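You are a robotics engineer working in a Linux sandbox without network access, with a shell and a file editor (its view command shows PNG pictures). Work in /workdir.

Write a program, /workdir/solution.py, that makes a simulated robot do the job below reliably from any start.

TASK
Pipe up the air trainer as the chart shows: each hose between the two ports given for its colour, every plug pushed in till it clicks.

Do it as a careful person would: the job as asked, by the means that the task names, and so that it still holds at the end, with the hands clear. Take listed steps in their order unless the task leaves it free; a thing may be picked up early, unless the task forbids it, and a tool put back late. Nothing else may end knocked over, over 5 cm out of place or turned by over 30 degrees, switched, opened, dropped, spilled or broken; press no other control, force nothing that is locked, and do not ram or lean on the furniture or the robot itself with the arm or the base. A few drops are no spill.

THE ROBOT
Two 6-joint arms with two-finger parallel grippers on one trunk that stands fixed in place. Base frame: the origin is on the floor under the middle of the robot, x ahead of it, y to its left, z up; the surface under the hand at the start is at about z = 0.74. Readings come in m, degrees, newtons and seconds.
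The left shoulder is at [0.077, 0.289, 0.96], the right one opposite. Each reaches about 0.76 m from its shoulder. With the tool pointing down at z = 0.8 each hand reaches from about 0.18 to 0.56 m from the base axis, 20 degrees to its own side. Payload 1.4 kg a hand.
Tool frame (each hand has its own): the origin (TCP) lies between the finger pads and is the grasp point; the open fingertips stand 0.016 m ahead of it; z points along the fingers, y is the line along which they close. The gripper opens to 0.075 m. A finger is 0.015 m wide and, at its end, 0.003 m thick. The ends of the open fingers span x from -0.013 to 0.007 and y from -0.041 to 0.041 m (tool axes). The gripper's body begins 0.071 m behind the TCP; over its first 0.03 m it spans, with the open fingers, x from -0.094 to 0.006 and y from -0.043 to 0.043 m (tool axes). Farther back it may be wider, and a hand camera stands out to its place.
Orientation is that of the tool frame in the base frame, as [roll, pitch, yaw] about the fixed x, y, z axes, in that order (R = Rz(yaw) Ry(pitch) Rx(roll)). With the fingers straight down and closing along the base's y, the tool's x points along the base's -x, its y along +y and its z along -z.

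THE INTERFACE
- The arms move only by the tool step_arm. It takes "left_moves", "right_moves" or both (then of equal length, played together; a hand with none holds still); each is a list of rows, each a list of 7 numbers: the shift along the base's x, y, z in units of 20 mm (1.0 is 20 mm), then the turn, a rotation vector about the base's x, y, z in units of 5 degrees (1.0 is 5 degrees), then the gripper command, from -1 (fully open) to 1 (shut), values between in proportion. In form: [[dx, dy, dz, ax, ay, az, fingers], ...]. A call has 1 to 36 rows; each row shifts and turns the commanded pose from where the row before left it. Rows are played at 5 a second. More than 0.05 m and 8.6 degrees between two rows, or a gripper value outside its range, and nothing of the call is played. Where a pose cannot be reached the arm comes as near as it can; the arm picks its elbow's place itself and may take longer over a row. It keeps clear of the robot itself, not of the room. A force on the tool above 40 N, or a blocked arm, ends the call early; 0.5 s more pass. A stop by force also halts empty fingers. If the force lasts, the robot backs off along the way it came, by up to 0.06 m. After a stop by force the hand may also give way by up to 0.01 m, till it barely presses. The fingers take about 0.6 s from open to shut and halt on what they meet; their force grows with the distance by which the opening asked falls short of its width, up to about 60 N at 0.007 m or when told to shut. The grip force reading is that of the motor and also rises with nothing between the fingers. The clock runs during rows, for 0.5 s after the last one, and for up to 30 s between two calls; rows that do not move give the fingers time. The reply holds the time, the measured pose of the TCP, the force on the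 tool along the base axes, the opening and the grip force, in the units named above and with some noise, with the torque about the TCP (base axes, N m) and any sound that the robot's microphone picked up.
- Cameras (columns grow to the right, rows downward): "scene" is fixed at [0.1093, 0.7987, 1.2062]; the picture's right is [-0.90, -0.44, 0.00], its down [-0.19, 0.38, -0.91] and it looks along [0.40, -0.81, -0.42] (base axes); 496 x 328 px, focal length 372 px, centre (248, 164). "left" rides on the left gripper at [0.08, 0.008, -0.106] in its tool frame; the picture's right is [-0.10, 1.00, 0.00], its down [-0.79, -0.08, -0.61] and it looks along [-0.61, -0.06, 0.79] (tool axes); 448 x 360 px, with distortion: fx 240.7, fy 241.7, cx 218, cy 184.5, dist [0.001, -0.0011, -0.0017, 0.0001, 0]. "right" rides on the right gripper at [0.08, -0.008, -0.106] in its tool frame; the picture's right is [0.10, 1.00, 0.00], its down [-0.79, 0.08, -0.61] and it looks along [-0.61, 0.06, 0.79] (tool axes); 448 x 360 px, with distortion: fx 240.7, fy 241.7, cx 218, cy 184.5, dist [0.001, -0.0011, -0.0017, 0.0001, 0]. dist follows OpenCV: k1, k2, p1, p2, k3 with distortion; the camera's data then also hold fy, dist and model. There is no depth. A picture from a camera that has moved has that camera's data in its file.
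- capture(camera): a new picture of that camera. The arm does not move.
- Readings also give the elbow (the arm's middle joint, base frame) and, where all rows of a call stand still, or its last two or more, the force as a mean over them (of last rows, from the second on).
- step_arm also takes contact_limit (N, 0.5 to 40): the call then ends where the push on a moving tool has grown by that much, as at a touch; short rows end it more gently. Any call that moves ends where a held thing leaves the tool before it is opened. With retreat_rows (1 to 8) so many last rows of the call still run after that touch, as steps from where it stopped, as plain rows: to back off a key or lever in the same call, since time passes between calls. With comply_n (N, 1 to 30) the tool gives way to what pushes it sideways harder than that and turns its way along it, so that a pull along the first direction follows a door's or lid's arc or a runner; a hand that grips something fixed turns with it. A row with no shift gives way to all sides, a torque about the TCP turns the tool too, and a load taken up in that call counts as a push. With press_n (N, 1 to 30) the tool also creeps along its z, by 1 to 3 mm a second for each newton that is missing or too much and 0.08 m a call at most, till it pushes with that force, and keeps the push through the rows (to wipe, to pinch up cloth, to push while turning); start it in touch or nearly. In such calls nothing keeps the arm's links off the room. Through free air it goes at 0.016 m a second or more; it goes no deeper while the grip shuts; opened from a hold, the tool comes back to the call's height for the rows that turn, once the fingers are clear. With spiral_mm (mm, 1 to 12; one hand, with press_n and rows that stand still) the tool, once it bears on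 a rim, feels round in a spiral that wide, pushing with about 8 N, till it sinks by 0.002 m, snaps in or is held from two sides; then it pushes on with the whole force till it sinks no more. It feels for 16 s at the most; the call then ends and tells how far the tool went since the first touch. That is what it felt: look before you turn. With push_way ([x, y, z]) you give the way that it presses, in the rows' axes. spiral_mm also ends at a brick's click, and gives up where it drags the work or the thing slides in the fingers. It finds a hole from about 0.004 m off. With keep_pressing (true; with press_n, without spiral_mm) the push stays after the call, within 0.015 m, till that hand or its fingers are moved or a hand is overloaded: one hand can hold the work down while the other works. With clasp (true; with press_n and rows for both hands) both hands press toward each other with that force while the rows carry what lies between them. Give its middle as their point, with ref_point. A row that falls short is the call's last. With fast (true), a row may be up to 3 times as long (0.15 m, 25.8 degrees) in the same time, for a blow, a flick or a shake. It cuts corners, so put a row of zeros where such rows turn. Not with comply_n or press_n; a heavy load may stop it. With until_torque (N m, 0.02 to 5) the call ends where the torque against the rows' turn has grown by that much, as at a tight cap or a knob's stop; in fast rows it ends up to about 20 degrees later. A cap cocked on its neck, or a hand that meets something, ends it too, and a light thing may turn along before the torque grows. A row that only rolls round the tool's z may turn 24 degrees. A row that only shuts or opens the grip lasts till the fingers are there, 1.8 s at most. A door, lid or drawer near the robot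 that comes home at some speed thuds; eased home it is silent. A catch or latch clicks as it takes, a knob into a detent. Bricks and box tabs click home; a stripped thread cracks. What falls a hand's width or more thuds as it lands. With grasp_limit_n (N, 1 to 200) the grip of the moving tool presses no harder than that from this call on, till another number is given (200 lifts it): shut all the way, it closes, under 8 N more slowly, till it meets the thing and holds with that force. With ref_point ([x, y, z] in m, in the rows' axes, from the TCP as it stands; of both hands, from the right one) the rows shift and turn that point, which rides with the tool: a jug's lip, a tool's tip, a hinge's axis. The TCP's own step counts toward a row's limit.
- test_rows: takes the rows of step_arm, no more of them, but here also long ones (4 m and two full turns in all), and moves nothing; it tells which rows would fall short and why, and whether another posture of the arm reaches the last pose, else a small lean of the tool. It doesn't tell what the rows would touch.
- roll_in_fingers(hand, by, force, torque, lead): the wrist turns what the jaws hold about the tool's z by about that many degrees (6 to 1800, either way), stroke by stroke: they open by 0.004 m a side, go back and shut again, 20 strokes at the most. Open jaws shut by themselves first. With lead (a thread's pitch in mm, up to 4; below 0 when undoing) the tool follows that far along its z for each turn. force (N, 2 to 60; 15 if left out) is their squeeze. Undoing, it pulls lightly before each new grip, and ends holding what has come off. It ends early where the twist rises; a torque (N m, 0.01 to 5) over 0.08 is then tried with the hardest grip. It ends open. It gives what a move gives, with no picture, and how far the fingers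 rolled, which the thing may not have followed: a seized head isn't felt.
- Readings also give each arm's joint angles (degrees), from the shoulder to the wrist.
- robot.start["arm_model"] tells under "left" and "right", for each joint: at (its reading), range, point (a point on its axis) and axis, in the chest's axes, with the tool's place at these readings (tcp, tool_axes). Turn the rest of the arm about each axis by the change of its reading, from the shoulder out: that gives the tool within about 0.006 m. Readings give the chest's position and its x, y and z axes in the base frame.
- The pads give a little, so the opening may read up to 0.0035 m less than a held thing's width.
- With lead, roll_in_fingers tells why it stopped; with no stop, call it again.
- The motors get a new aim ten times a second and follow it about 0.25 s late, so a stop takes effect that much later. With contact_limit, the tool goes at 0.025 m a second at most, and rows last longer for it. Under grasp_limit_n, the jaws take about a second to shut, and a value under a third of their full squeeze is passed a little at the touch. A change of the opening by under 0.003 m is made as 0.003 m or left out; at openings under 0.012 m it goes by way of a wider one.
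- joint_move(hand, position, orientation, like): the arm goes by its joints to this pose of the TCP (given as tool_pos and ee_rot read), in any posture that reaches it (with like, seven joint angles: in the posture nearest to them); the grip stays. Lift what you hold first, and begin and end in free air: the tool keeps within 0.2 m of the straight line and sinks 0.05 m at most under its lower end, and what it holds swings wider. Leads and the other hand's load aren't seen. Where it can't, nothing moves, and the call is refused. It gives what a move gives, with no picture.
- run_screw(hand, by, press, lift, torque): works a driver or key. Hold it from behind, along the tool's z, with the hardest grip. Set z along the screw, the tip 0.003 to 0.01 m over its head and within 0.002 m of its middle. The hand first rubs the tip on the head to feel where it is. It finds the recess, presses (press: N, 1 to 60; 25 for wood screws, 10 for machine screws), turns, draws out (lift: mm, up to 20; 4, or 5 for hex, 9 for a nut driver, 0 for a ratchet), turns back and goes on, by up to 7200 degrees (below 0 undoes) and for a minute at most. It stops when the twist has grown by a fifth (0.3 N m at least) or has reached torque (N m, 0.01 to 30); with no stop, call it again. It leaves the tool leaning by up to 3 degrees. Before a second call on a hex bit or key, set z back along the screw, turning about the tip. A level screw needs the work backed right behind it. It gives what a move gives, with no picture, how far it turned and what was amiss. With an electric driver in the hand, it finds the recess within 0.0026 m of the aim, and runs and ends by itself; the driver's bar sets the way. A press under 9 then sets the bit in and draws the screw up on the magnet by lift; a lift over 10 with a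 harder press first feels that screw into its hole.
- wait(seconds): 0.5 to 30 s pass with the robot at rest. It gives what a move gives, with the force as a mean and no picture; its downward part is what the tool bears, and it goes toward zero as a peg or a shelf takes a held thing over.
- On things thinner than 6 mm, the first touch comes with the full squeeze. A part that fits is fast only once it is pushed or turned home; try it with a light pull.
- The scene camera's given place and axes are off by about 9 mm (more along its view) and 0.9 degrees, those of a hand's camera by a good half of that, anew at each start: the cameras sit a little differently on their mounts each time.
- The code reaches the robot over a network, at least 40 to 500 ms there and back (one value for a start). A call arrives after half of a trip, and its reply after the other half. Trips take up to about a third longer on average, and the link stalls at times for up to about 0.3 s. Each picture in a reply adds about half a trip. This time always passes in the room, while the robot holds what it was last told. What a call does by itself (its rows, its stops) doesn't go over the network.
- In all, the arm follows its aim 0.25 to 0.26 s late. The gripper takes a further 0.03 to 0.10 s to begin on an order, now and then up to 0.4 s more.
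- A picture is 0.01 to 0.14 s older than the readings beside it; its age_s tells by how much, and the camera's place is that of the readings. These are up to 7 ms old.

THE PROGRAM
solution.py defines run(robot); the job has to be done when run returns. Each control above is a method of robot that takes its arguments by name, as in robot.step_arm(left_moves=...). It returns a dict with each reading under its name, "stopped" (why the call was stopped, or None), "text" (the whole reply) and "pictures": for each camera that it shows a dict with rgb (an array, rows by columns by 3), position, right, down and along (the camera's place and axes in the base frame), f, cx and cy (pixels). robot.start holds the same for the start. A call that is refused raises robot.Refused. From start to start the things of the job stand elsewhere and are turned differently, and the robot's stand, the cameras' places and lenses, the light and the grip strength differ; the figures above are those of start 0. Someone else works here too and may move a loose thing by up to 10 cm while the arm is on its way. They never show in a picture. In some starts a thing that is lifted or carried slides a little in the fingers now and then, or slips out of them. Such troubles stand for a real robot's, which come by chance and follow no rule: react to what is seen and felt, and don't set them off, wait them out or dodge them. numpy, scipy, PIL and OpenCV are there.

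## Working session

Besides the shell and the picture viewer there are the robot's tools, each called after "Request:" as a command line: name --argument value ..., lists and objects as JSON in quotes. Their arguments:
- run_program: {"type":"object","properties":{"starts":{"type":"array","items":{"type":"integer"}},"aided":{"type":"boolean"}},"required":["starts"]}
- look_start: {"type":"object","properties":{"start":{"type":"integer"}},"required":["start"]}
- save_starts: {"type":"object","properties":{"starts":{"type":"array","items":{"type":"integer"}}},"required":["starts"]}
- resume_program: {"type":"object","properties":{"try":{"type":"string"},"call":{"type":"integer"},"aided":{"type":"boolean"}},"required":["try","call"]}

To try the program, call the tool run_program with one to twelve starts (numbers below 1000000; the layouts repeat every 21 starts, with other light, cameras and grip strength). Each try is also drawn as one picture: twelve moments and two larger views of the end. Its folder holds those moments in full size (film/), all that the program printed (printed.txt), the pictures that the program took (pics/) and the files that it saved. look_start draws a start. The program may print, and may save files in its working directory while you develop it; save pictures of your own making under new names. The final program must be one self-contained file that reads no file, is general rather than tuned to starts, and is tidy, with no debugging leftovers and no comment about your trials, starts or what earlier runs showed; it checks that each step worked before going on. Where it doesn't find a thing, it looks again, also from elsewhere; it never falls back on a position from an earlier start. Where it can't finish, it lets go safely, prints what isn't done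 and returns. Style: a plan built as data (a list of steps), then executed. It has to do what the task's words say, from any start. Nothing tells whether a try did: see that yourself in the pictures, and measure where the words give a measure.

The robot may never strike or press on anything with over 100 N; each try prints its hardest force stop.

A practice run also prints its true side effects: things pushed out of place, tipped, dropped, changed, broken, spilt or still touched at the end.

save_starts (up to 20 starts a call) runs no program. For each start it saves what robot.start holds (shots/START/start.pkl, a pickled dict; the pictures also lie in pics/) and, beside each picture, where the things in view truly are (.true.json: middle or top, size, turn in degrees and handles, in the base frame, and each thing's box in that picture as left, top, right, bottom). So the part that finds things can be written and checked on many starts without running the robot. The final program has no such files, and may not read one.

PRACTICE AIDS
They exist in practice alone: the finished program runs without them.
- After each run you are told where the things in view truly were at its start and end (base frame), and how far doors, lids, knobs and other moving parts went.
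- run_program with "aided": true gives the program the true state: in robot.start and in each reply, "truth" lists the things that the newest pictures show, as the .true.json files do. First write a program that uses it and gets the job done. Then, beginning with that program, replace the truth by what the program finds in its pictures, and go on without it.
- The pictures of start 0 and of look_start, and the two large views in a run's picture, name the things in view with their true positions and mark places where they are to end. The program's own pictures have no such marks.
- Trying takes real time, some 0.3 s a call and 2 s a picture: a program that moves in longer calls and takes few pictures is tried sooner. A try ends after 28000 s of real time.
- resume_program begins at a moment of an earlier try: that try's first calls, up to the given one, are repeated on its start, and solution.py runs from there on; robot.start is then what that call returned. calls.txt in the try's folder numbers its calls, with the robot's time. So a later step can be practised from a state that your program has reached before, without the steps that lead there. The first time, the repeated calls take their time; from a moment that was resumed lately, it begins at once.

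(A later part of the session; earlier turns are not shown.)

```bash
cd /workdir && grep -v sight runs/019_start0/trace.txt | cut -c1-200 | head -330
```

```text
0 0s > find_trainer
3 4s < find_trainer  = None  <447 -287 747 t90> <450 -342 747 t90>
3 4s > calibrate left
10 16s < calibrate  = None  <447 -287 747 t90> <450 -342 747 t90>
10 16s > calibrate right
18 29s < calibrate  = None  <447 -287 747 t90> <450 -342 747 t90>
18 29s > pick_up red
24 38s      touch_down [458.3, -286.7, 758.4] F [-4.9, 0.1, 0.9] <447 -287 747 t90> <450 -342 747 t90>
25 40s < close_on [right red] = None R(451 -288 748 t90 a80 g12.9) <447 -288 747 t90> <450 -342 747 t90>
26 47s < pick_up  = None R(466 -287 1090 t11 a80 g12.9) <459 -286 1088 t12> <526 -301 886 t4>
26 47s > hand_over red
27 52s > take_hanging left red
31 58s < at_rest [left red] =  R(362 -27 1096 t10 a80 g12.9) <358 -28 1093 t11> <388 6 882 t7>
35 63s < at_rest [left red] =  R(362 -27 1096 t10 a80 g12.9) <358 -27 1093 t11> <388 6 882 t7>
35 63s   hose [390.6, 10.7, 1001.8] [-12.0, 16.0, 0.0]
35 63s < side_grasp [left] = [P(391 -0 858 az91 el9) P(388 13 892 az-71 el70)] R(362 -27 1096 t10 a80 g12.9) <358 -27 1093 t11> <388 6 882 t7>
40 69s < at_rest [left red] =  R(362 -27 1096 t10 a80 g12.9) <358 -27 1093 t11> <388 6 882 t7>
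43 74s < close_on [left red] = None L(391 3 883 t9 a62 g13.2) R(362 -27 1096 t10 a80 g12.9) <358 -27 1093 t11> <390 6 882 t7>
44 74s < take_hanging  = None L(391 3 883 t9 a62 g13.2) R(362 -27 1096 t10 a80 g12.9) <358 -27 1093 t11> <390 6 882 t7>
44 74s > let_hang left right red
47 81s < let_hang  = None L(360 30 1091 t7 a62 g12.9) <356 1 891 t27> <357 30 1089 t5>
47 81s > take_hanging right red
51 85s < at_rest [right red] =  L(360 30 1091 t7 a62 g12.9) <358 2 891 t27> <357 30 1090 t5>
55 90s < at_rest [right red] =  L(359 30 1092 t7 a62 g12.9) <358 2 891 t27> <357 30 1090 t5>
55 90s   hose [370.7, -16.7, 1005.7] [-18.0, -4.0, 0.0]
55 90s < side_grasp [right] = [P(357 12 868 az-64 el27) P(360 -9 898 az72 el72)] L(359 30 1092 t7 a62 g12.9) <358 2 891 t27> <357 30 1090 t5>
60 97s < at_rest [right red] =  L(359 30 1092 t7 a62 g12.9) <358 2 891 t27> <357 30 1090 t5>
63 102s < close_on [right red] = None L(359 30 1091 t7 a62 g12.9) R(362 2 891 t27 a54 g12.9) <359 4 892 t27> <357 30 1090 t5>
64 102s < take_hanging  = None L(359 30 1091 t7 a62 g12.9) R(362 1 892 t27 a54 g12.9) <359 4 892 t27> <357 30 1090 t5>
64 102s < hand_over  = None L(359 30 1091 t7 a62 g12.9) R(362 1 892 t27 a54 g12.9) <359 4 892 t27> <357 30 1090 t5>
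64 102s > plug_in red main valve PILOT
64 102s < approach [left main valve PILOT] = -48 L(359 30 1091 t7 a62 g12.9) R(362 1 892 t27 a54 g12.9) <359 4 892 t27> <357 30 1090 t5>
64 102s < standby [right red] = P(543 -120 912 az25 el54) L(359 30 1091 t7 a62 g12.9) R(362 1 892 t27 a54 g12.9) <359 4 892 t27> <357 30 1090 t5>
65 107s > insert left red main valve PILOT -48
69 111s < line_up [left red] = None L(582 23 837 t1 a62 g12.9) R(547 -117 901 t1 a54 g12.9) <544 -114 901 t1> <579 23 836 t1>
73 115s < line_up [left red] = None L(579 23 830 t0 a62 g12.9) R(547 -117 901 t1 a54 g12.9) <544 -114 900 t1> <576 24 828 t2>
74 115s < tip_offset [left main valve PILOT] = [-3.7, 4.3, 1.8] L(579 24 829 t0 a62 g12.9) R(547 -117 901 t1 a54 g12.9) <544 -114 900 t1> <576 24 828 t2>
76 119s < tip_offset [left main valve PILOT] = [0.3, 4.2, 0.5] L(582 24 828 t0 a62 g12.9) R(547 -117 901 t1 a54 g12.9) <544 -114 900 t1> <579 25 827 t2>
78 124s < tip_offset [left main valve PILOT] = [1.6, 1.7, 0.4] L(584 21 828 t0 a62 g12.9) R(547 -117 900 t1 a54 g12.9) <544 -114 899 t1> <580 22 827 t2>
80 128s < tip_offset [left main valve PILOT] = [1.5, -1.0, -2.6] L(584 19 825 t1 a62 g12.9) R(546 -117 900 t1 a54 g12.9) <544 -115 899 t1> <580 19 824 t2>
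82 132s < tip_offset [left main valve PILOT] = [1.5, -1.1, -3.4] L(584 18 824 t1 a62 g12.9) R(547 -118 900 t1 a54 g12.9) <544 -115 899 t1> <580 19 823 t2>
82 132s < feel_in [left main valve PILOT] = True L(584 18 824 t1 a62 g12.9) R(547 -118 900 t1 a54 g12.9) <544 -115 899 t1> <580 19 823 t2>
83 136s      push [576.5, 26.7, 827.3] F [1.5, -1.8, 6.4] <544 -115 899 t1> <580 19 819 t2>
84 137s      push [579.2, 26.2, 831.2] F [0.9, -0.9, 3.7] <544 -115 899 t1> <580 19 819 t2>
84 137s < push [left] = False L(585 20 820 t1 a62 g12.9) R(547 -118 900 t1 a54 g12.9) <544 -115 899 t1> <580 19 819 t2>
85 137s < tip_offset [left main valve PILOT] = [1.5, -1.1, -7.8] L(584 19 820 t1 a62 g12.9) R(547 -117 900 t1 a54 g12.9) <544 -115 899 t1> <580 19 819 t2>
86 140s      push [576.3, 23.8, 826.5] F [-8.2, 4.9, 13.9] <544 -115 899 t1> <581 19 819 t4>
87 142s      push [578.2, 22.9, 831.1] F [-0.1, 1.6, 7.1] <544 -115 899 t1> <581 19 819 t3>
87 142s < push [left] = False L(583 18 819 t4 a62 g12.9) R(547 -117 900 t1 a54 g12.9) <544 -115 899 t1> <581 19 819 t3>
88 142s < tip_offset [left main valve PILOT] = [0.2, 0.4, -8.0] L(584 19 819 t4 a62 g12.9) R(547 -117 900 t1 a54 g12.9) <544 -115 899 t1> <581 19 819 t3>
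89 144s      push [574.1, 31.3, 821.9] F [3.6, -4.2, 18.8] <544 -115 899 t1> <579 20 818 t3>
90 146s      push [576.1, 31.6, 826.0] F [15.3, -13.4, 16.8] <545 -115 899 t1> <579 20 818 t3>
90 146s < push [left] = False L(582 26 815 t2 a62 g12.9) R(547 -117 900 t1 a54 g12.9) <545 -115 899 t1> <579 20 818 t3>
91 146s < tip_offset [left main valve PILOT] = [0.8, 0.3, -9.0] L(582 21 818 t3 a62 g12.9) R(547 -117 900 t1 a54 g12.9) <545 -115 899 t1> <579 20 818 t3>
91 146s < sink [left main valve PILOT] = 0.008975 L(582 21 818 t3 a62 g12.9) R(547 -117 900 t1 a54 g12.9) <545 -115 899 t1> <579 20 818 t3>
95 154s < close_on [left red] = None L(581 19 818 t0 a30 g12.9) R(547 -117 900 t1 a54 g12.9) <545 -115 899 t1> <580 20 818 t1>
95 154s < steepen [left red main valve PILOT] = None L(581 19 818 t0 a30 g12.9) R(547 -117 900 t1 a54 g12.9) <545 -115 899 t1> <580 20 818 t1>
96 157s      push [574.5, 24.4, 826.9] F [-5.9, 2.8, 15.8] <544 -115 899 t1> <580 20 817 t0>
97 158s    ! play ['heard: snap'] 
97 158s      push [571.8, 25.8, 819.6] F [-3.1, 0.6, 22.3] <544 -115 899 t1> <580 20 814 t1>
98 160s      push [576.2, 22.5, 825.6] F [7.2, -1.5, 7.0] <545 -115 899 t1> <580 20 812 t2>
98 160s < push [left] = True L(580 19 811 t1 a30 g12.9) R(547 -117 900 t1 a54 g12.9) <545 -115 899 t1> <580 20 812 t2>
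98 160s < insert  = None L(580 19 811 t1 a30 g12.9) R(547 -117 900 t1 a54 g12.9) <545 -115 899 t1> <580 20 812 t2>
100 163s < plug_in  = None R(547 -117 900 t1 a54 g12.9) <545 -115 899 t1> <580 20 812 t1>
100 163s > plug_in red button OUT
100 163s < approach [right button OUT] = 40 R(547 -117 900 t1 a54 g12.9) <545 -115 899 t1> <580 20 812 t1>
102 168s > insert right red button OUT 40
104 170s < line_up [right red] = None R(475 -7 836 t0 a54 g12.9) <473 -6 835 t0> <580 20 812 t1>
108 175s < line_up [right red] = None R(475 -8 830 t0 a54 g12.9) <472 -5 829 t0> <580 20 812 t1>
109 175s < tip_offset [right button OUT] = [-4.5, -1.9, 2.4] R(474 -7 830 t0 a54 g12.9) <472 -5 829 t0> <580 20 812 t1>
111 179s < tip_offset [right button OUT] = [-2.0, -2.2, -1.2] R(476 -8 826 t0 a54 g12.9) <474 -5 826 t0> <580 20 812 t1>
113 184s < tip_offset [right button OUT] = [-1.4, -1.9, -3.2] R(477 -7 824 t0 a54 g12.9) <475 -5 824 t1> <580 20 812 t1>
113 184s < feel_in [right button OUT] = True R(477 -7 824 t0 a54 g12.9) <475 -5 824 t1> <580 20 812 t1>
114 187s      push [469.0, -14.0, 827.6] F [4.4, 2.6, 6.5] <475 -5 821 t1> <580 20 812 t1>
115 188s      push [471.2, -12.2, 831.2] F [3.8, 1.7, 1.0] <475 -5 820 t0> <580 20 812 t1>
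115 188s < push [right] = False R(477 -8 821 t0 a54 g12.9) <475 -5 820 t0> <580 20 812 t1>
116 188s < tip_offset [right button OUT] = [-1.3, -1.9, -6.4] R(477 -7 821 t1 a54 g12.9) <475 -5 820 t0> <580 20 812 t1>
117 192s      push [470.8, -12.3, 826.3] F [-5.3, -4.2, 11.6] <476 -4 819 t4> <580 20 812 t1>
118 193s      push [472.3, -10.2, 830.1] F [-0.1, -0.7, 3.0] <476 -4 819 t4> <580 20 812 t1>
118 193s < push [right] = False R(477 -6 820 t4 a54 g12.9) <476 -4 819 t4> <580 20 812 t1>
119 193s < tip_offset [right button OUT] = [-1.8, -2.2, -7.8] R(478 -7 820 t4 a54 g12.9) <476 -4 819 t4> <580 20 812 t1>
120 196s      push [467.4, -16.1, 823.7] F [8.3, 7.0, 5.9] <474 -6 818 t4> <580 20 812 t1>
121 198s      push [470.2, -14.3, 827.9] F [11.7, 8.4, -2.7] <474 -6 818 t4> <580 20 812 t1>
121 198s < push [right] = False R(476 -9 819 t5 a54 g12.9) <474 -6 818 t4> <580 20 812 t1>
122 198s < tip_offset [right button OUT] = [-0.9, -1.6, -9.1] R(476 -8 818 t5 a54 g12.9) <474 -6 818 t4> <580 20 812 t1>
122 198s < sink [right button OUT] = 0.0091 R(476 -8 818 t5 a54 g12.9) <474 -6 818 t4> <580 20 812 t1>
127 207s < close_on [right red] = None R(478 -6 819 t0 a22 g12.9) <475 -4 818 t1> <580 20 812 t0>
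127 207s < steepen [right red button OUT] = None R(478 -6 819 t0 a22 g12.9) <475 -4 818 t1> <580 20 812 t0>
128 209s      push [470.7, -10.4, 828.0] F [1.4, 0.4, 15.4] <475 -4 817 t2> <580 20 812 t0>
129 210s    ! play ['heard: snap'] 
129 210s      push [468.7, -11.5, 821.6] F [-2.6, -2.7, 18.4] <475 -5 812 t1> <580 20 812 t0>
130 212s      push [471.3, -9.7, 825.2] F [5.8, 3.4, 5.2] <475 -5 812 t1> <580 20 812 t0>
130 212s < push [right] = True R(476 -6 811 t1 a22 g12.9) <475 -5 812 t1> <580 20 812 t0>
130 212s < insert  = None R(476 -6 811 t1 a22 g12.9) <475 -5 812 t1> <580 20 812 t0>
132 215s < plug_in  = None  <475 -5 812 t1> <580 20 812 t0>
132 215s > pick_up blue
137 225s      touch_down [365.5, 334.4, 761.6] F [3.8, -1.4, 1.5] <367 392 747 t90> <359 337 747 t90>
138 226s < close_on [left blue] = None L(358 335 748 t90 a80 g12.9) <367 392 747 t90> <359 335 747 t90>
139 233s < pick_up  = None L(375 337 1186 t12 a80 g12.9) <446 389 870 t9> <368 336 1183 t13>
139 233s > hand_over blue
140 239s > take_hanging right blue
165 271s < at_rest [right blue] =  L(360 26 1188 t11 a80 g12.9) <377 -4 861 t4> <354 30 1183 t13>
169 276s < at_rest [right blue] =  L(360 26 1188 t11 a80 g12.9) <377 -4 861 t4> <354 29 1183 t13>
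169 276s   hose [380.3, -8.0, 981.4] [-4.0, 0.0, 0.0]
169 276s < side_grasp [right] = [P(381 -3 837 az-94 el4) P(376 -12 872 az56 el61)] L(360 26 1188 t11 a80 g12.9) <377 -4 861 t4> <354 29 1183 t13>
177 286s < at_rest [right blue] =  L(360 26 1188 t11 a80 g12.9) <377 -4 861 t4> <354 29 1183 t12>
180 291s < close_on [right blue] = None L(360 26 1188 t11 a80 g12.9) R(380 -6 860 t4 a58 g13.8) <377 -5 860 t4> <354 29 1183 t12>
181 291s < take_hanging  = None L(360 26 1188 t11 a80 g12.9) R(380 -6 860 t4 a58 g13.8) <377 -5 860 t4> <354 29 1183 t12>
181 291s > let_hang right left blue
184 298s < let_hang  = None R(362 -29 1192 t12 a58 g13.8) <358 -25 1192 t12> <356 -7 888 t29>
184 298s > take_hanging left blue
206 325s < at_rest [left blue] =  R(361 -29 1193 t12 a58 g13.8) <358 -25 1192 t12> <353 -3 888 t28>
210 330s < at_rest [left blue] =  R(361 -28 1193 t12 a58 g13.8) <358 -25 1192 t12> <353 -3 888 t28>
210 330s   hose [367.6, 13.9, 1004.0] [-12.0, -10.0, 0.0]
210 330s < side_grasp [left] = [P(349 -14 867 az57 el28) P(358 8 896 az-94 el78)] R(361 -28 1193 t12 a58 g13.8) <358 -25 1192 t12> <353 -3 888 t28>
215 337s < at_rest [left blue] =  R(361 -29 1193 t12 a58 g13.8) <358 -24 1192 t12> <353 -3 888 t28>
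219 343s < close_on [left blue] = None L(355 -4 886 t28 a54 g14.1) R(361 -29 1193 t12 a58 g13.5) <358 -24 1192 t12> <354 -3 886 t30>
220 343s < take_hanging  = None L(355 -4 887 t28 a54 g14.1) R(361 -29 1193 t12 a58 g13.5) <358 -24 1192 t12> <354 -3 886 t30>
220 343s < hand_over  = None L(355 -4 887 t28 a54 g14.1) R(361 -29 1193 t12 a58 g13.5) <358 -24 1192 t12> <354 -3 886 t30>
220 343s > plug_in blue main valve IN
220 343s < approach [right main valve IN] = 40 L(355 -4 887 t28 a54 g14.1) R(361 -29 1193 t12 a58 g13.5) <358 -24 1192 t12> <354 -3 886 t30>
220 343s < standby [left blue] = P(533 158 913 az-25 el54) L(355 -4 887 t28 a54 g14.1) R(361 -29 1193 t12 a58 g13.5) <358 -24 1192 t12> <354 -3 886 t30>
221 349s > insert right blue main valve IN 40
224 352s < line_up [right blue] = None L(538 155 901 t1 a54 g14.1) R(580 -38 835 t0 a58 g13.5) <577 -37 834 t0> <537 151 901 t1>
228 356s < line_up [right blue] = None L(537 155 900 t1 a54 g14.1) R(580 -37 830 t0 a58 g13.5) <578 -38 829 t0> <536 151 901 t1>
229 356s < tip_offset [right main valve IN] = [-2.5, -4.2, 1.8] L(537 155 900 t1 a54 g14.1) R(581 -38 829 t0 a58 g13.5) <578 -38 829 t0> <536 151 901 t1>
231 360s < tip_offset [right main valve IN] = [-1.9, -1.8, -0.4] L(538 155 900 t1 a54 g14.1) R(582 -36 827 t0 a58 g13.5) <579 -36 826 t0> <536 151 900 t1>
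233 365s < tip_offset [right main valve IN] = [-0.8, -1.1, -2.5] L(539 158 900 t1 a54 g14.1) R(583 -36 825 t0 a58 g13.5) <580 -35 824 t0> <539 157 900 t1>
235 370s < tip_offset [right main valve IN] = [-0.7, -1.0, -3.7] L(539 158 900 t1 a54 g14.1) R(583 -35 824 t1 a58 g13.5) <580 -35 823 t0> <539 156 900 t1>
235 370s < feel_in [right main valve IN] = True L(539 158 900 t1 a54 g14.1) R(583 -35 824 t1 a58 g13.5) <580 -35 823 t0> <539 156 900 t1>
236 373s      push [575.3, -42.7, 826.3] F [5.2, 1.9, 7.1] <580 -35 819 t0> <539 157 900 t1>
237 374s      push [577.8, -42.1, 830.2] F [2.3, 1.6, 3.9] <580 -35 818 t1> <539 156 900 t1>
237 374s < push [right] = False L(539 158 900 t1 a54 g14.1) R(583 -37 820 t0 a58 g13.5) <580 -35 818 t1> <539 156 900 t1>
238 374s < tip_offset [right main valve IN] = [-0.4, -0.9, -8.5] L(539 158 900 t1 a54 g14.1) R(583 -36 820 t0 a58 g13.5) <580 -35 818 t1> <539 156 900 t1>
238 374s < sink [right main valve IN] = 0.008493 L(539 158 900 t1 a54 g14.1) R(583 -36 820 t0 a58 g13.5) <580 -35 818 t1> <539 156 900 t1>
243 382s < close_on [right blue] = None L(539 157 900 t1 a54 g14.1) R(583 -34 819 t0 a29 g13.5) <580 -35 818 t1> <539 156 900 t1>
243 382s < steepen [right blue main valve IN] = None L(539 157 900 t1 a54 g14.1) R(583 -34 819 t0 a29 g13.5) <580 -35 818 t1> <539 156 900 t1>
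244 385s      push [572.4, -40.6, 822.8] F [3.6, 2.1, 15.2] <580 -35 817 t1> <539 156 900 t1>
245 386s    ! play ['heard: snap'] 
245 386s      push [569.5, -42.2, 814.1] F [3.5, 1.0, 19.9] <580 -35 812 t0> <538 156 900 t1>
246 388s      push [574.3, -39.5, 820.6] F [-0.3, 0.9, 7.0] <580 -35 812 t1> <539 156 900 t1>
246 388s < push [right] = True L(539 157 900 t1 a54 g14.1) R(581 -34 810 t2 a29 g13.5) <580 -35 812 t1> <539 156 900 t1>
246 388s < insert  = None L(539 157 900 t1 a54 g14.1) R(581 -34 810 t2 a29 g13.5) <580 -35 812 t1> <539 156 900 t1>
248 391s < plug_in  = None L(539 157 900 t1 a54 g14.1) <580 -35 812 t1> <539 156 900 t1>
248 391s > plug_in blue supply A
248 391s < approach [left supply A] = -40 L(539 157 900 t1 a54 g14.1) <580 -35 812 t1> <539 156 900 t1>
250 396s > insert left blue supply A -40
252 398s < line_up [left blue] = None L(574 173 836 t0 a54 g14.1) <580 -35 812 t0> <573 171 835 t2>
254 400s < line_up [left blue] = None L(573 172 831 t0 a54 g14.1) <580 -35 812 t0> <573 171 830 t2>
255 400s < tip_offset [left supply A] = [-2.8, 1.8, 3.2] L(573 172 831 t0 a54 g14.1) <580 -35 812 t0> <573 171 830 t2>
257 405s < tip_offset [left supply A] = [-1.1, 1.5, -3.7] L(575 172 824 t0 a54 g14.1) <580 -35 812 t0> <574 171 823 t2>
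257 405s < feel_in [left supply A] = True L(575 172 824 t0 a54 g14.1) <580 -35 812 t0> <574 171 823 t2>
< truncated lines 153-168 >
...ouch_down [422.7, -421.6, 759.2] F [-6.4, 1.7, 1.2] <411 -420 747 t90> <418 -475 747 t90>
275 435s < close_on [right yellow] = None R(417 -422 748 t90 a80 g12.9) <412 -420 747 t90> <418 -475 747 t90>
276 442s < pick_up  = None R(430 -426 1089 t11 a80 g12.9) <422 -421 1084 t12> <470 -442 876 t7>
276 442s > hand_over yellow
278 451s > take_hanging left yellow
285 460s < at_rest [left yellow] =  R(361 -29 1094 t10 a80 g12.9) <359 -27 1087 t11> <386 9 874 t7>
289 466s < at_rest [left yellow] =  R(361 -29 1094 t10 a80 g12.9) <359 -27 1087 t11> <386 9 874 t7>
289 466s   hose [385.9, 14.2, 994.7] [-16.0, 14.0, 0.0]
289 466s < side_grasp [left] = [P(388 5 850 az106 el8) P(384 17 885 az-70 el70)] R(361 -29 1094 t10 a80 g12.9) <359 -27 1087 t11> <386 9 874 t7>
294 472s < at_rest [left yellow] =  R(361 -29 1094 t10 a80 g12.9) <359 -27 1087 t11> <386 9 874 t7>
297 477s < close_on [left yellow] = None L(389 9 874 t8 a62 g13.8) R(361 -29 1094 t10 a80 g12.9) <359 -27 1087 t11> <387 10 874 t7>
298 477s < take_hanging  = None L(389 9 875 t8 a62 g13.8) R(361 -29 1094 t10 a80 g12.9) <359 -27 1087 t11> <387 10 874 t7>
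298 477s > let_hang left right yellow
301 484s < let_hang  = None L(363 29 1087 t7 a62 g13.8) <364 -2 889 t28> <362 28 1086 t7>
301 484s > take_hanging right yellow
305 488s < at_rest [right yellow] =  L(363 29 1088 t7 a62 g13.8) <364 -2 889 t28> <362 28 1087 t7>
309 493s < at_rest [right yellow] =  L(363 29 1088 t7 a62 g13.8) <364 -2 889 t28> <362 28 1087 t7>
309 493s   hose [378.0, -19.6, 1004.3] [-20.0, -4.0, 0.0]
309 493s < side_grasp [right] = [P(361 8 867 az-59 el28) P(366 -13 897 az77 el72)] L(363 29 1088 t7 a62 g13.8) <364 -2 889 t28> <362 28 1087 t7>
314 499s < at_rest [right yellow] =  L(363 29 1089 t7 a62 g13.8) <364 -2 889 t28> <362 28 1088 t7>
318 506s < close_on [right yellow] = None L(363 29 1089 t7 a62 g13.8) R(367 -2 888 t28 a54 g12.9) <365 -3 888 t25> <362 28 1088 t7>
319 506s < take_hanging  = None L(363 29 1089 t7 a62 g13.8) R(367 -2 889 t28 a54 g12.9) <365 -3 888 t25> <362 28 1088 t7>
319 506s < hand_over  = None L(363 29 1089 t7 a62 g13.8) R(367 -2 889 t28 a54 g12.9) <365 -3 888 t25> <362 28 1088 t7>
319 506s > plug_in yellow main valve OUT
319 506s < approach [right main valve OUT] = 40 L(363 29 1089 t7 a62 g13.8) R(367 -2 889 t28 a54 g12.9) <365 -3 888 t25> <362 28 1088 t7>
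319 506s < standby [left yellow] = P(519 44 912 az-40 el62) L(363 29 1089 t7 a62 g13.8) R(367 -2 889 t28 a54 g12.9) <365 -3 888 t25> <362 28 1088 t7>
320 511s > insert right yellow main valve OUT 40
322 513s < line_up [right yellow] = None L(526 38 899 t1 a62 g13.8) R(579 -93 836 t0 a54 g12.9) <576 -94 834 t4> <524 36 899 t1>
324 514s < line_up [right yellow] = None L(526 38 899 t1 a62 g13.8) R(580 -92 831 t0 a54 g12.9) <577 -94 830 t4> <524 36 898 t1>
325 514s < tip_offset [right main valve OUT] = [-2.4, -4.0, 3.1] L(526 38 899 t1 a62 g13.8) R(581 -93 831 t0 a54 g12.9) <577 -94 830 t4> <524 36 898 t1>
327 519s < tip_offset [right main valve OUT] = [1.8, -1.5, 0.6] L(526 38 899 t1 a62 g13.8) R(585 -91 829 t1 a54 g12.9) <581 -91 827 t3> <524 37 898 t1>
329 523s < tip_offset [right main valve OUT] = [1.4, 0.7, -2.7] L(526 38 898 t1 a62 g13.8) R(584 -88 825 t1 a54 g12.9) <581 -89 824 t3> <524 37 897 t1>
331 528s < tip_offset [right main valve OUT] = [1.5, 0.6, -3.7] L(526 38 898 t1 a62 g13.8) R(585 -88 824 t1 a54 g12.9) <581 -89 823 t4> <524 37 897 t1>
331 528s < feel_in [right main valve OUT] = True L(526 38 898 t1 a62 g13.8) R(585 -88 824 t1 a54 g12.9) <581 -89 823 t4> <524 37 897 t1>
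332 531s      push [576.8, -96.3, 826.5] F [0.4, -0.8, 9.0] <581 -89 819 t4> <524 37 897 t1>
333 532s      push [579.3, -95.9, 830.4] F [1.1, 0.3, 3.2] <581 -89 819 t3> <524 37 897 t1>
333 532s < push [right] = False L(526 38 898 t1 a62 g13.8) R(585 -91 821 t1 a54 g12.9) <581 -89 819 t3> <524 37 897 t1>
334 532s < tip_offset [right main valve OUT] = [1.4, 0.5, -7.6] L(526 38 898 t1 a62 g13.8) R(584 -89 820 t1 a54 g12.9) <581 -89 819 t3> <524 37 897 t1>
335 536s      push [576.3, -93.5, 826.0] F [-2.4, -3.9, 17.7] <581 -89 819 t4> <524 37 897 t1>
336 537s      push [577.5, -92.5, 830.0] F [2.2, -1.0, 5.9] <581 -89 819 t3> <524 37 897 t1>
336 537s < push [right] = False L(526 38 898 t1 a62 g13.8) R(583 -88 820 t4 a54 g12.9) <581 -89 819 t3> <524 37 897 t1>
337 537s < tip_offset [right main valve OUT] = [-0.7, -1.1, -7.6] L(526 38 898 t1 a62 g13.8) R(584 -89 820 t4 a54 g12.9) <581 -89 819 t3> <524 37 897 t1>
338 540s      push [573.4, -99.0, 824.5] F [1.0, 0.9, 10.5] <579 -91 818 t3> <524 37 897 t1>
339 541s      push [576.4, -99.1, 829.1] F [3.1, 3.2, 1.4] <579 -91 818 t4> <524 37 897 t1>
339 541s < push [right] = False L(526 38 897 t1 a62 g13.8) R(583 -94 820 t5 a54 g12.9) <579 -91 818 t4> <524 37 897 t1>
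340 541s < tip_offset [right main valve OUT] = [0.4, -0.4, -8.9] L(526 38 897 t1 a62 g13.8) R(582 -91 819 t5 a54 g12.9) <579 -91 818 t4> <524 37 897 t1>
340 541s < sink [right main valve OUT] = 0.008915 L(526 38 897 t1 a62 g13.8) R(582 -91 819 t5 a54 g12.9) <579 -91 818 t4> <524 37 897 t1>
345 550s < close_on [right yellow] = None L(526 38 897 t1 a62 g13.8) R(582 -88 819 t0 a25 g12.9) <581 -90 818 t2> <524 37 896 t1>
345 550s < steepen [right yellow main valve OUT] = None L(526 38 897 t1 a62 g13.8) R(582 -88 819 t0 a25 g12.9) <581 -90 818 t2> <524 37 896 t1>
346 552s      push [573.1, -95.2, 826.0] F [3.2, 0.8, 16.6] <580 -90 817 t1> <524 37 897 t1>
347 554s    ! play ['heard: snap'] 
347 554s      push [569.6, -97.5, 818.7] F [2.2, 0.0, 19.1] <580 -90 813 t1> <524 37 897 t1>
348 555s      push [574.1, -95.0, 823.9] F [6.2, 2.7, 6.1] <580 -90 812 t1> <524 37 896 t1>
348 555s < push [right] = True L(526 39 897 t1 a62 g13.8) R(580 -90 812 t3 a25 g12.9) <580 -90 812 t1> <524 37 896 t1>
348 555s < insert  = None L(526 39 897 t1 a62 g13.8) R(580 -90 812 t3 a25 g12.9) <580 -90 812 t1> <524 37 896 t1>
350 558s < plug_in  = None L(526 39 897 t1 a62 g13.8) <580 -90 812 t1> <525 37 896 t1>
350 558s > plug_in yellow cylinder IN
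350 558s < approach [left cylinder IN] = -28 L(526 39 897 t1 a62 g13.8) <580 -90 812 t1> <525 37 896 t1>
352 563s > insert left yellow cylinder IN -28
354 565s < line_up [left yellow] = None L(475 -84 836 t0 a62 g13.8) <580 -90 812 t1> <473 -83 835 t1>
356 567s < line_up [left yellow] = None L(474 -84 830 t0 a62 g13.8) <580 -90 812 t0> <472 -83 830 t0>
357 567s < tip_offset [left cylinder IN] = [-3.1, 2.3, 2.9] L(475 -83 830 t0 a62 g13.8) <580 -90 812 t0> <473 -83 830 t0>
359 572s < tip_offset [left cylinder IN] = [-0.6, 0.8, -3.1] L(477 -84 825 t1 a62 g13.8) <580 -90 812 t0> <475 -85 824 t1>
359 572s < feel_in [left cylinder IN] = True L(477 -84 825 t1 a62 g13.8) <580 -90 812 t0> <475 -85 824 t1>
360 575s      push [470.3, -79.5, 824.9] F [-0.8, 0.4, 11.6] <580 -90 812 t0> <475 -85 818 t1>
361 576s      push [472.4, -80.2, 828.4] F [-7.5, 5.9, 11.9] <580 -90 812 t0> <475 -85 818 t0>
361 576s < push [left] = False L(478 -83 818 t0 a62 g13.8) <580 -90 812 t0> <475 -85 818 t0>
362 576s < tip_offset [left cylinder IN] = [-0.5, 0.7, -9.2] L(478 -84 819 t0 a62 g13.8) <580 -90 812 t0> <475 -85 818 t0>
362 576s < sink [left cylinder IN] = 0.009198 L(478 -84 819 t0 a62 g13.8) <580 -90 812 t0> <475 -85 818 t0>
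367 586s < close_on [left yellow] = None L(477 -85 819 t0 a25 g13.8) <580 -90 812 t0> <475 -84 818 t1>
367 586s < steepen [left yellow cylinder IN] = None L(477 -85 819 t0 a25 g13.8) <580 -90 812 t0> <475 -84 818 t1>
368 588s      push [470.2, -80.7, 823.9] F [1.0, -2.2, 18.2] <580 -90 812 t0> <475 -85 817 t1>
369 590s    ! play ['heard: snap'] 
369 590s      push [467.1, -78.5, 815.9] F [-1.5, 1.7, 23.0] <580 -90 812 t0> <475 -85 812 t1>
370 591s      push [471.0, -81.8, 821.8] F [1.5, 0.1, 12.6] <580 -90 812 t0> <475 -85 812 t2>
370 591s < push [left] = True L(477 -85 810 t1 a25 g13.8) <580 -90 812 t0> <475 -85 812 t2>
370 591s < insert  = None L(477 -85 810 t1 a25 g13.8) <580 -90 812 t0> <475 -85 812 t2>
372 594s < plug_in  = None  <580 -90 812 t0> <475 -85 812 t2>
372 594s > pick_up green
376 602s      touch_down [436.9, 290.9, 759.9] F [6.8, 0.1, 1.7] <429 292 747 t90> <422 237 747 t90>
377 603s < close_on [left green] = None L(430 291 748 t90 a80 g12.9) <429 291 747 t90> <422 237 747 t90>
378 610s < pick_up  = None L(448 287 1069 t11 a80 g12.9) <443 287 1064 t12> <546 274 880 t10>
378 610s > hand_over green
379 616s > take_hanging right green
389 629s < at_rest [right green] =  L(364 26 1073 t10 a80 g12.9) <362 28 1066 t12> <374 -14 864 t10>
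393 634s < at_rest [right green] =  L(364 26 1073 t10 a80 g12.9) <362 28 1066 t12> <374 -14 864 t10>
393 634s   hose [383.1, -19.5, 984.7] [20.0, 6.0, 0.0]
393 634s < side_grasp [right] = [P(373 -12 841 az-37 el11) P(374 -22 876 az63 el55)] L(364 26 1073 t10 a80 g12.9) <362 28 1066 t12> <374 -14 864 t10>
398 640s < at_rest [right green] =  L(364 26 1073 t10 a80 g12.9) <362 28 1066 t12> <374 -14 864 t10>
401 645s < close_on [right green] = None L(364 26 1073 t10 a80 g12.9) R(377 -16 864 t11 a54 g13.5) <362 28 1066 t12> <375 -15 864 t11>
402 645s < take_hanging  = None L(364 26 1073 t10 a80 g12.9) R(377 -16 865 t11 a54 g13.5) <362 28 1066 t12> <375 -15 864 t11>
402 645s > let_hang right left green
405 652s < let_hang  = None R(362 -28 1071 t16 a54 g13.5) <355 1 882 t31> <359 -26 1070 t13>
405 652s > take_hanging left green
412 659s < at_rest [left green] =  R(362 -28 1072 t16 a54 g13.5) <357 1 881 t30> <359 -26 1070 t14>
416 664s < at_rest [left green] =  R(362 -28 1072 t16 a54 g13.5) <356 1 881 t30> <359 -26 1071 t14>
416 664s   hose [366.1, 21.7, 996.5] [22.0, -20.0, 0.0]
416 664s < side_grasp [left] = [P(357 -11 860 az74 el29) P(357 12 889 az-70 el76)] R(362 -28 1072 t16 a54 g13.5) <356 1 881 t30> <359 -26 1071 t14>
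421 671s < at_rest [left green] =  R(362 -28 1072 t16 a54 g13.5) <356 1 881 t30> <359 -26 1071 t14>
424 676s < close_on [left green] = None L(359 -0 881 t29 a54 g13.5) R(362 -28 1073 t16 a54 g13.5) <357 1 880 t31> <359 -26 1071 t14>
425 676s < take_hanging  = None L(359 -0 881 t29 a54 g13.5) R(362 -28 1073 t16 a54 g13.5) <357 1 880 t31> <359 -26 1071 t14>
425 676s < hand_over  = None L(359 -0 881 t29 a54 g13.5) R(362 -28 1073 t16 a54 g13.5) <357 1 880 t31> <359 -26 1071 t14>
425 676s > plug_in green button IN
425 676s < approach [right button IN] = 32 L(359 -0 881 t29 a54 g13.5) R(362 -28 1073 t16 a54 g13.5) <357 1 880 t31> <359 -26 1071 t14>
425 676s < standby [left green] = P(401 195 912 az-55 el54) L(359 -0 881 t29 a54 g13.5) R(362 -28 1073 t16 a54 g13.5) <357 1 880 t31> <359 -26 1071 t14>
426 681s > insert right green button IN 32
428 683s < line_up [right green] = None L(406 189 901 t1 a54 g13.5) R(474 83 836 t0 a54 g13.5) <406 189 902 t2> <473 83 834 t3>
430 684s < line_up [right green] = None L(406 189 900 t1 a54 g13.5) R(474 83 831 t0 a54 g13.2) <405 189 902 t2> <472 83 831 t2>
431 684s < tip_offset [right button IN] = [-3.1, -2.8, 3.8] L(406 189 900 t1 a54 g13.5) R(474 82 832 t0 a54 g13.2) <405 189 902 t2> <472 83 831 t2>
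433 689s < tip_offset [right button IN] = [-0.5, -0.6, -1.1] L(406 189 900 t1 a54 g13.5) R(476 84 827 t1 a54 g13.2) <405 189 902 t2> <475 85 826 t2>
435 693s < tip_offset [right button IN] = [0.5, -0.5, -3.5] L(406 189 900 t1 a54 g13.5) R(478 84 824 t1 a54 g13.2) <405 189 902 t2> <476 86 824 t2>
435 693s < feel_in [right button IN] = True L(406 189 900 t1 a54 g13.5) R(478 84 824 t1 a54 g13.2) <405 189 902 t2> <476 86 824 t2>
436 696s      push [470.8, 78.8, 827.0] F [-0.4, -0.3, 11.9] <405 189 902 t2> <476 86 819 t3>
437 697s      push [472.8, 80.3, 830.4] F [-1.7, -1.7, 8.7] <405 189 902 t2> <476 85 819 t3>
437 697s < push [right] = False L(406 189 900 t1 a54 g13.5) R(479 84 819 t0 a54 g13.2) <405 189 902 t2> <476 85 819 t3>
438 697s < tip_offset [right button IN] = [0.5, -0.4, -8.3] L(406 189 900 t1 a54 g13.5) R(478 84 820 t0 a54 g13.2) <405 189 902 t2> <476 85 819 t3>
438 697s < sink [right button IN] = 0.008273 L(406 189 900 t1 a54 g13.5) R(478 84 820 t0 a54 g13.2) <405 189 902 t2> <476 85 819 t3>
443 706s < close_on [right green] = None L(406 189 900 t1 a54 g13.5) R(477 84 819 t0 a26 g13.2) <406 189 902 t2> <475 85 819 t1>
443 706s < steepen [right green button IN] = None L(406 189 900 t1 a54 g13.5) R(477 84 819 t0 a26 g13.2) <406 189 902 t2> <475 85 819 t1>
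444 707s      push [472.1, 81.4, 825.3] F [-3.0, -3.2, 16.3] <405 189 902 t2> <475 86 817 t1>
445 709s    ! play ['heard: snap'] 
445 709s      push [468.5, 79.4, 817.1] F [1.5, 0.1, 22.3] <405 189 902 t2> <475 85 812 t1>
446 710s      push [471.2, 82.8, 822.7] F [2.0, 2.1, 8.7] <405 189 902 t2> <475 85 812 t0>
446 710s < push [right] = True L(406 189 900 t1 a54 g13.5) R(475 85 810 t1 a26 g13.2) <405 189 902 t2> <475 85 812 t0>
446 710s < insert  = None L(406 189 900 t1 a54 g13.5) R(475 85 810 t1 a26 g13.2) <405 189 902 t2> <475 85 812 t0>
448 714s < plug_in  = None L(407 189 900 t1 a54 g13.5) <406 189 902 t2> <475 85 812 t0>
448 714s > plug_in green supply B
448 714s < approach [left supply B] = -40 L(407 189 900 t1 a54 g13.5) <406 189 902 t2> <475 85 812 t0>
450 719s > insert left green supply B -40
454 723s < line_up [left green] = None L(484 172 836 t0 a54 g13.5) <483 172 835 t3> <475 85 812 t0>
458 728s < line_up [left green] = None L(483 173 831 t0 a54 g13.2) <482 171 830 t3> <475 85 812 t0>
459 728s < tip_offset [left supply B] = [-3.4, 1.1, 3.2] L(483 172 831 t0 a54 g13.2) <482 171 830 t3> <475 85 812 t0>
461 732s < tip_offset [left supply B] = [-0.9, 1.3, -3.0] L(485 171 825 t0 a54 g13.2) <484 171 824 t3> <475 85 812 t0>
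461 732s < feel_in [left supply B] = True L(485 171 825 t0 a54 g13.2) <484 171 824 t3> <475 85 812 t0>
462 735s      push [477.0, 177.9, 825.8] F [-0.8, -0.1, 10.3] <484 171 818 t2> <475 85 812 t0>
463 737s      push [479.1, 176.3, 827.7] F [-5.1, 2.5, 13.6] <484 171 818 t3> <475 85 812 t0>
463 737s < push [left] = False L(485 171 818 t1 a54 g13.2) <484 171 818 t3> <475 85 812 t0>
464 737s < tip_offset [left supply B] = [-0.8, 1.3, -8.8] L(485 171 819 t1 a54 g13.2) <484 171 818 t3> <475 85 812 t0>
464 737s < sink [left supply B] = 0.008766 L(485 171 819 t1 a54 g13.2) <484 171 818 t3> <475 85 812 t0>
469 747s < close_on [left green] = None L(486 171 820 t0 a21 g13.2) <484 170 818 t1> <475 85 812 t0>
469 747s < steepen [left green supply B] = None L(486 171 820 t0 a21 g13.2) <484 170 818 t1> <475 85 812 t0>
470 749s      push [481.7, 174.3, 829.2] F [-3.4, 0.9, 17.1] <485 170 817 t1> <475 85 812 t0>
471 750s    ! play ['heard: snap'] 
471 750s      push [478.9, 175.8, 823.1] F [-1.2, 0.3, 21.9] <485 170 813 t1> <475 85 812 t0>
472 752s      push [482.5, 173.6, 826.3] F [2.6, -0.6, 7.9] <485 170 812 t2> <475 85 812 t0>
472 752s < push [left] = True L(486 171 812 t0 a21 g13.2) <485 170 812 t2> <475 85 812 t0>
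472 752s < insert  = None L(486 171 812 t0 a21 g13.2) <485 170 812 t2> <475 85 812 t0>
474 755s < plug_in  = None  <485 170 812 t2> <475 85 812 t0>
474 755s > finish
475 758s < finish  = None  <485 170 812 t2> <475 85 812 t0>
475 758s real 2418
```

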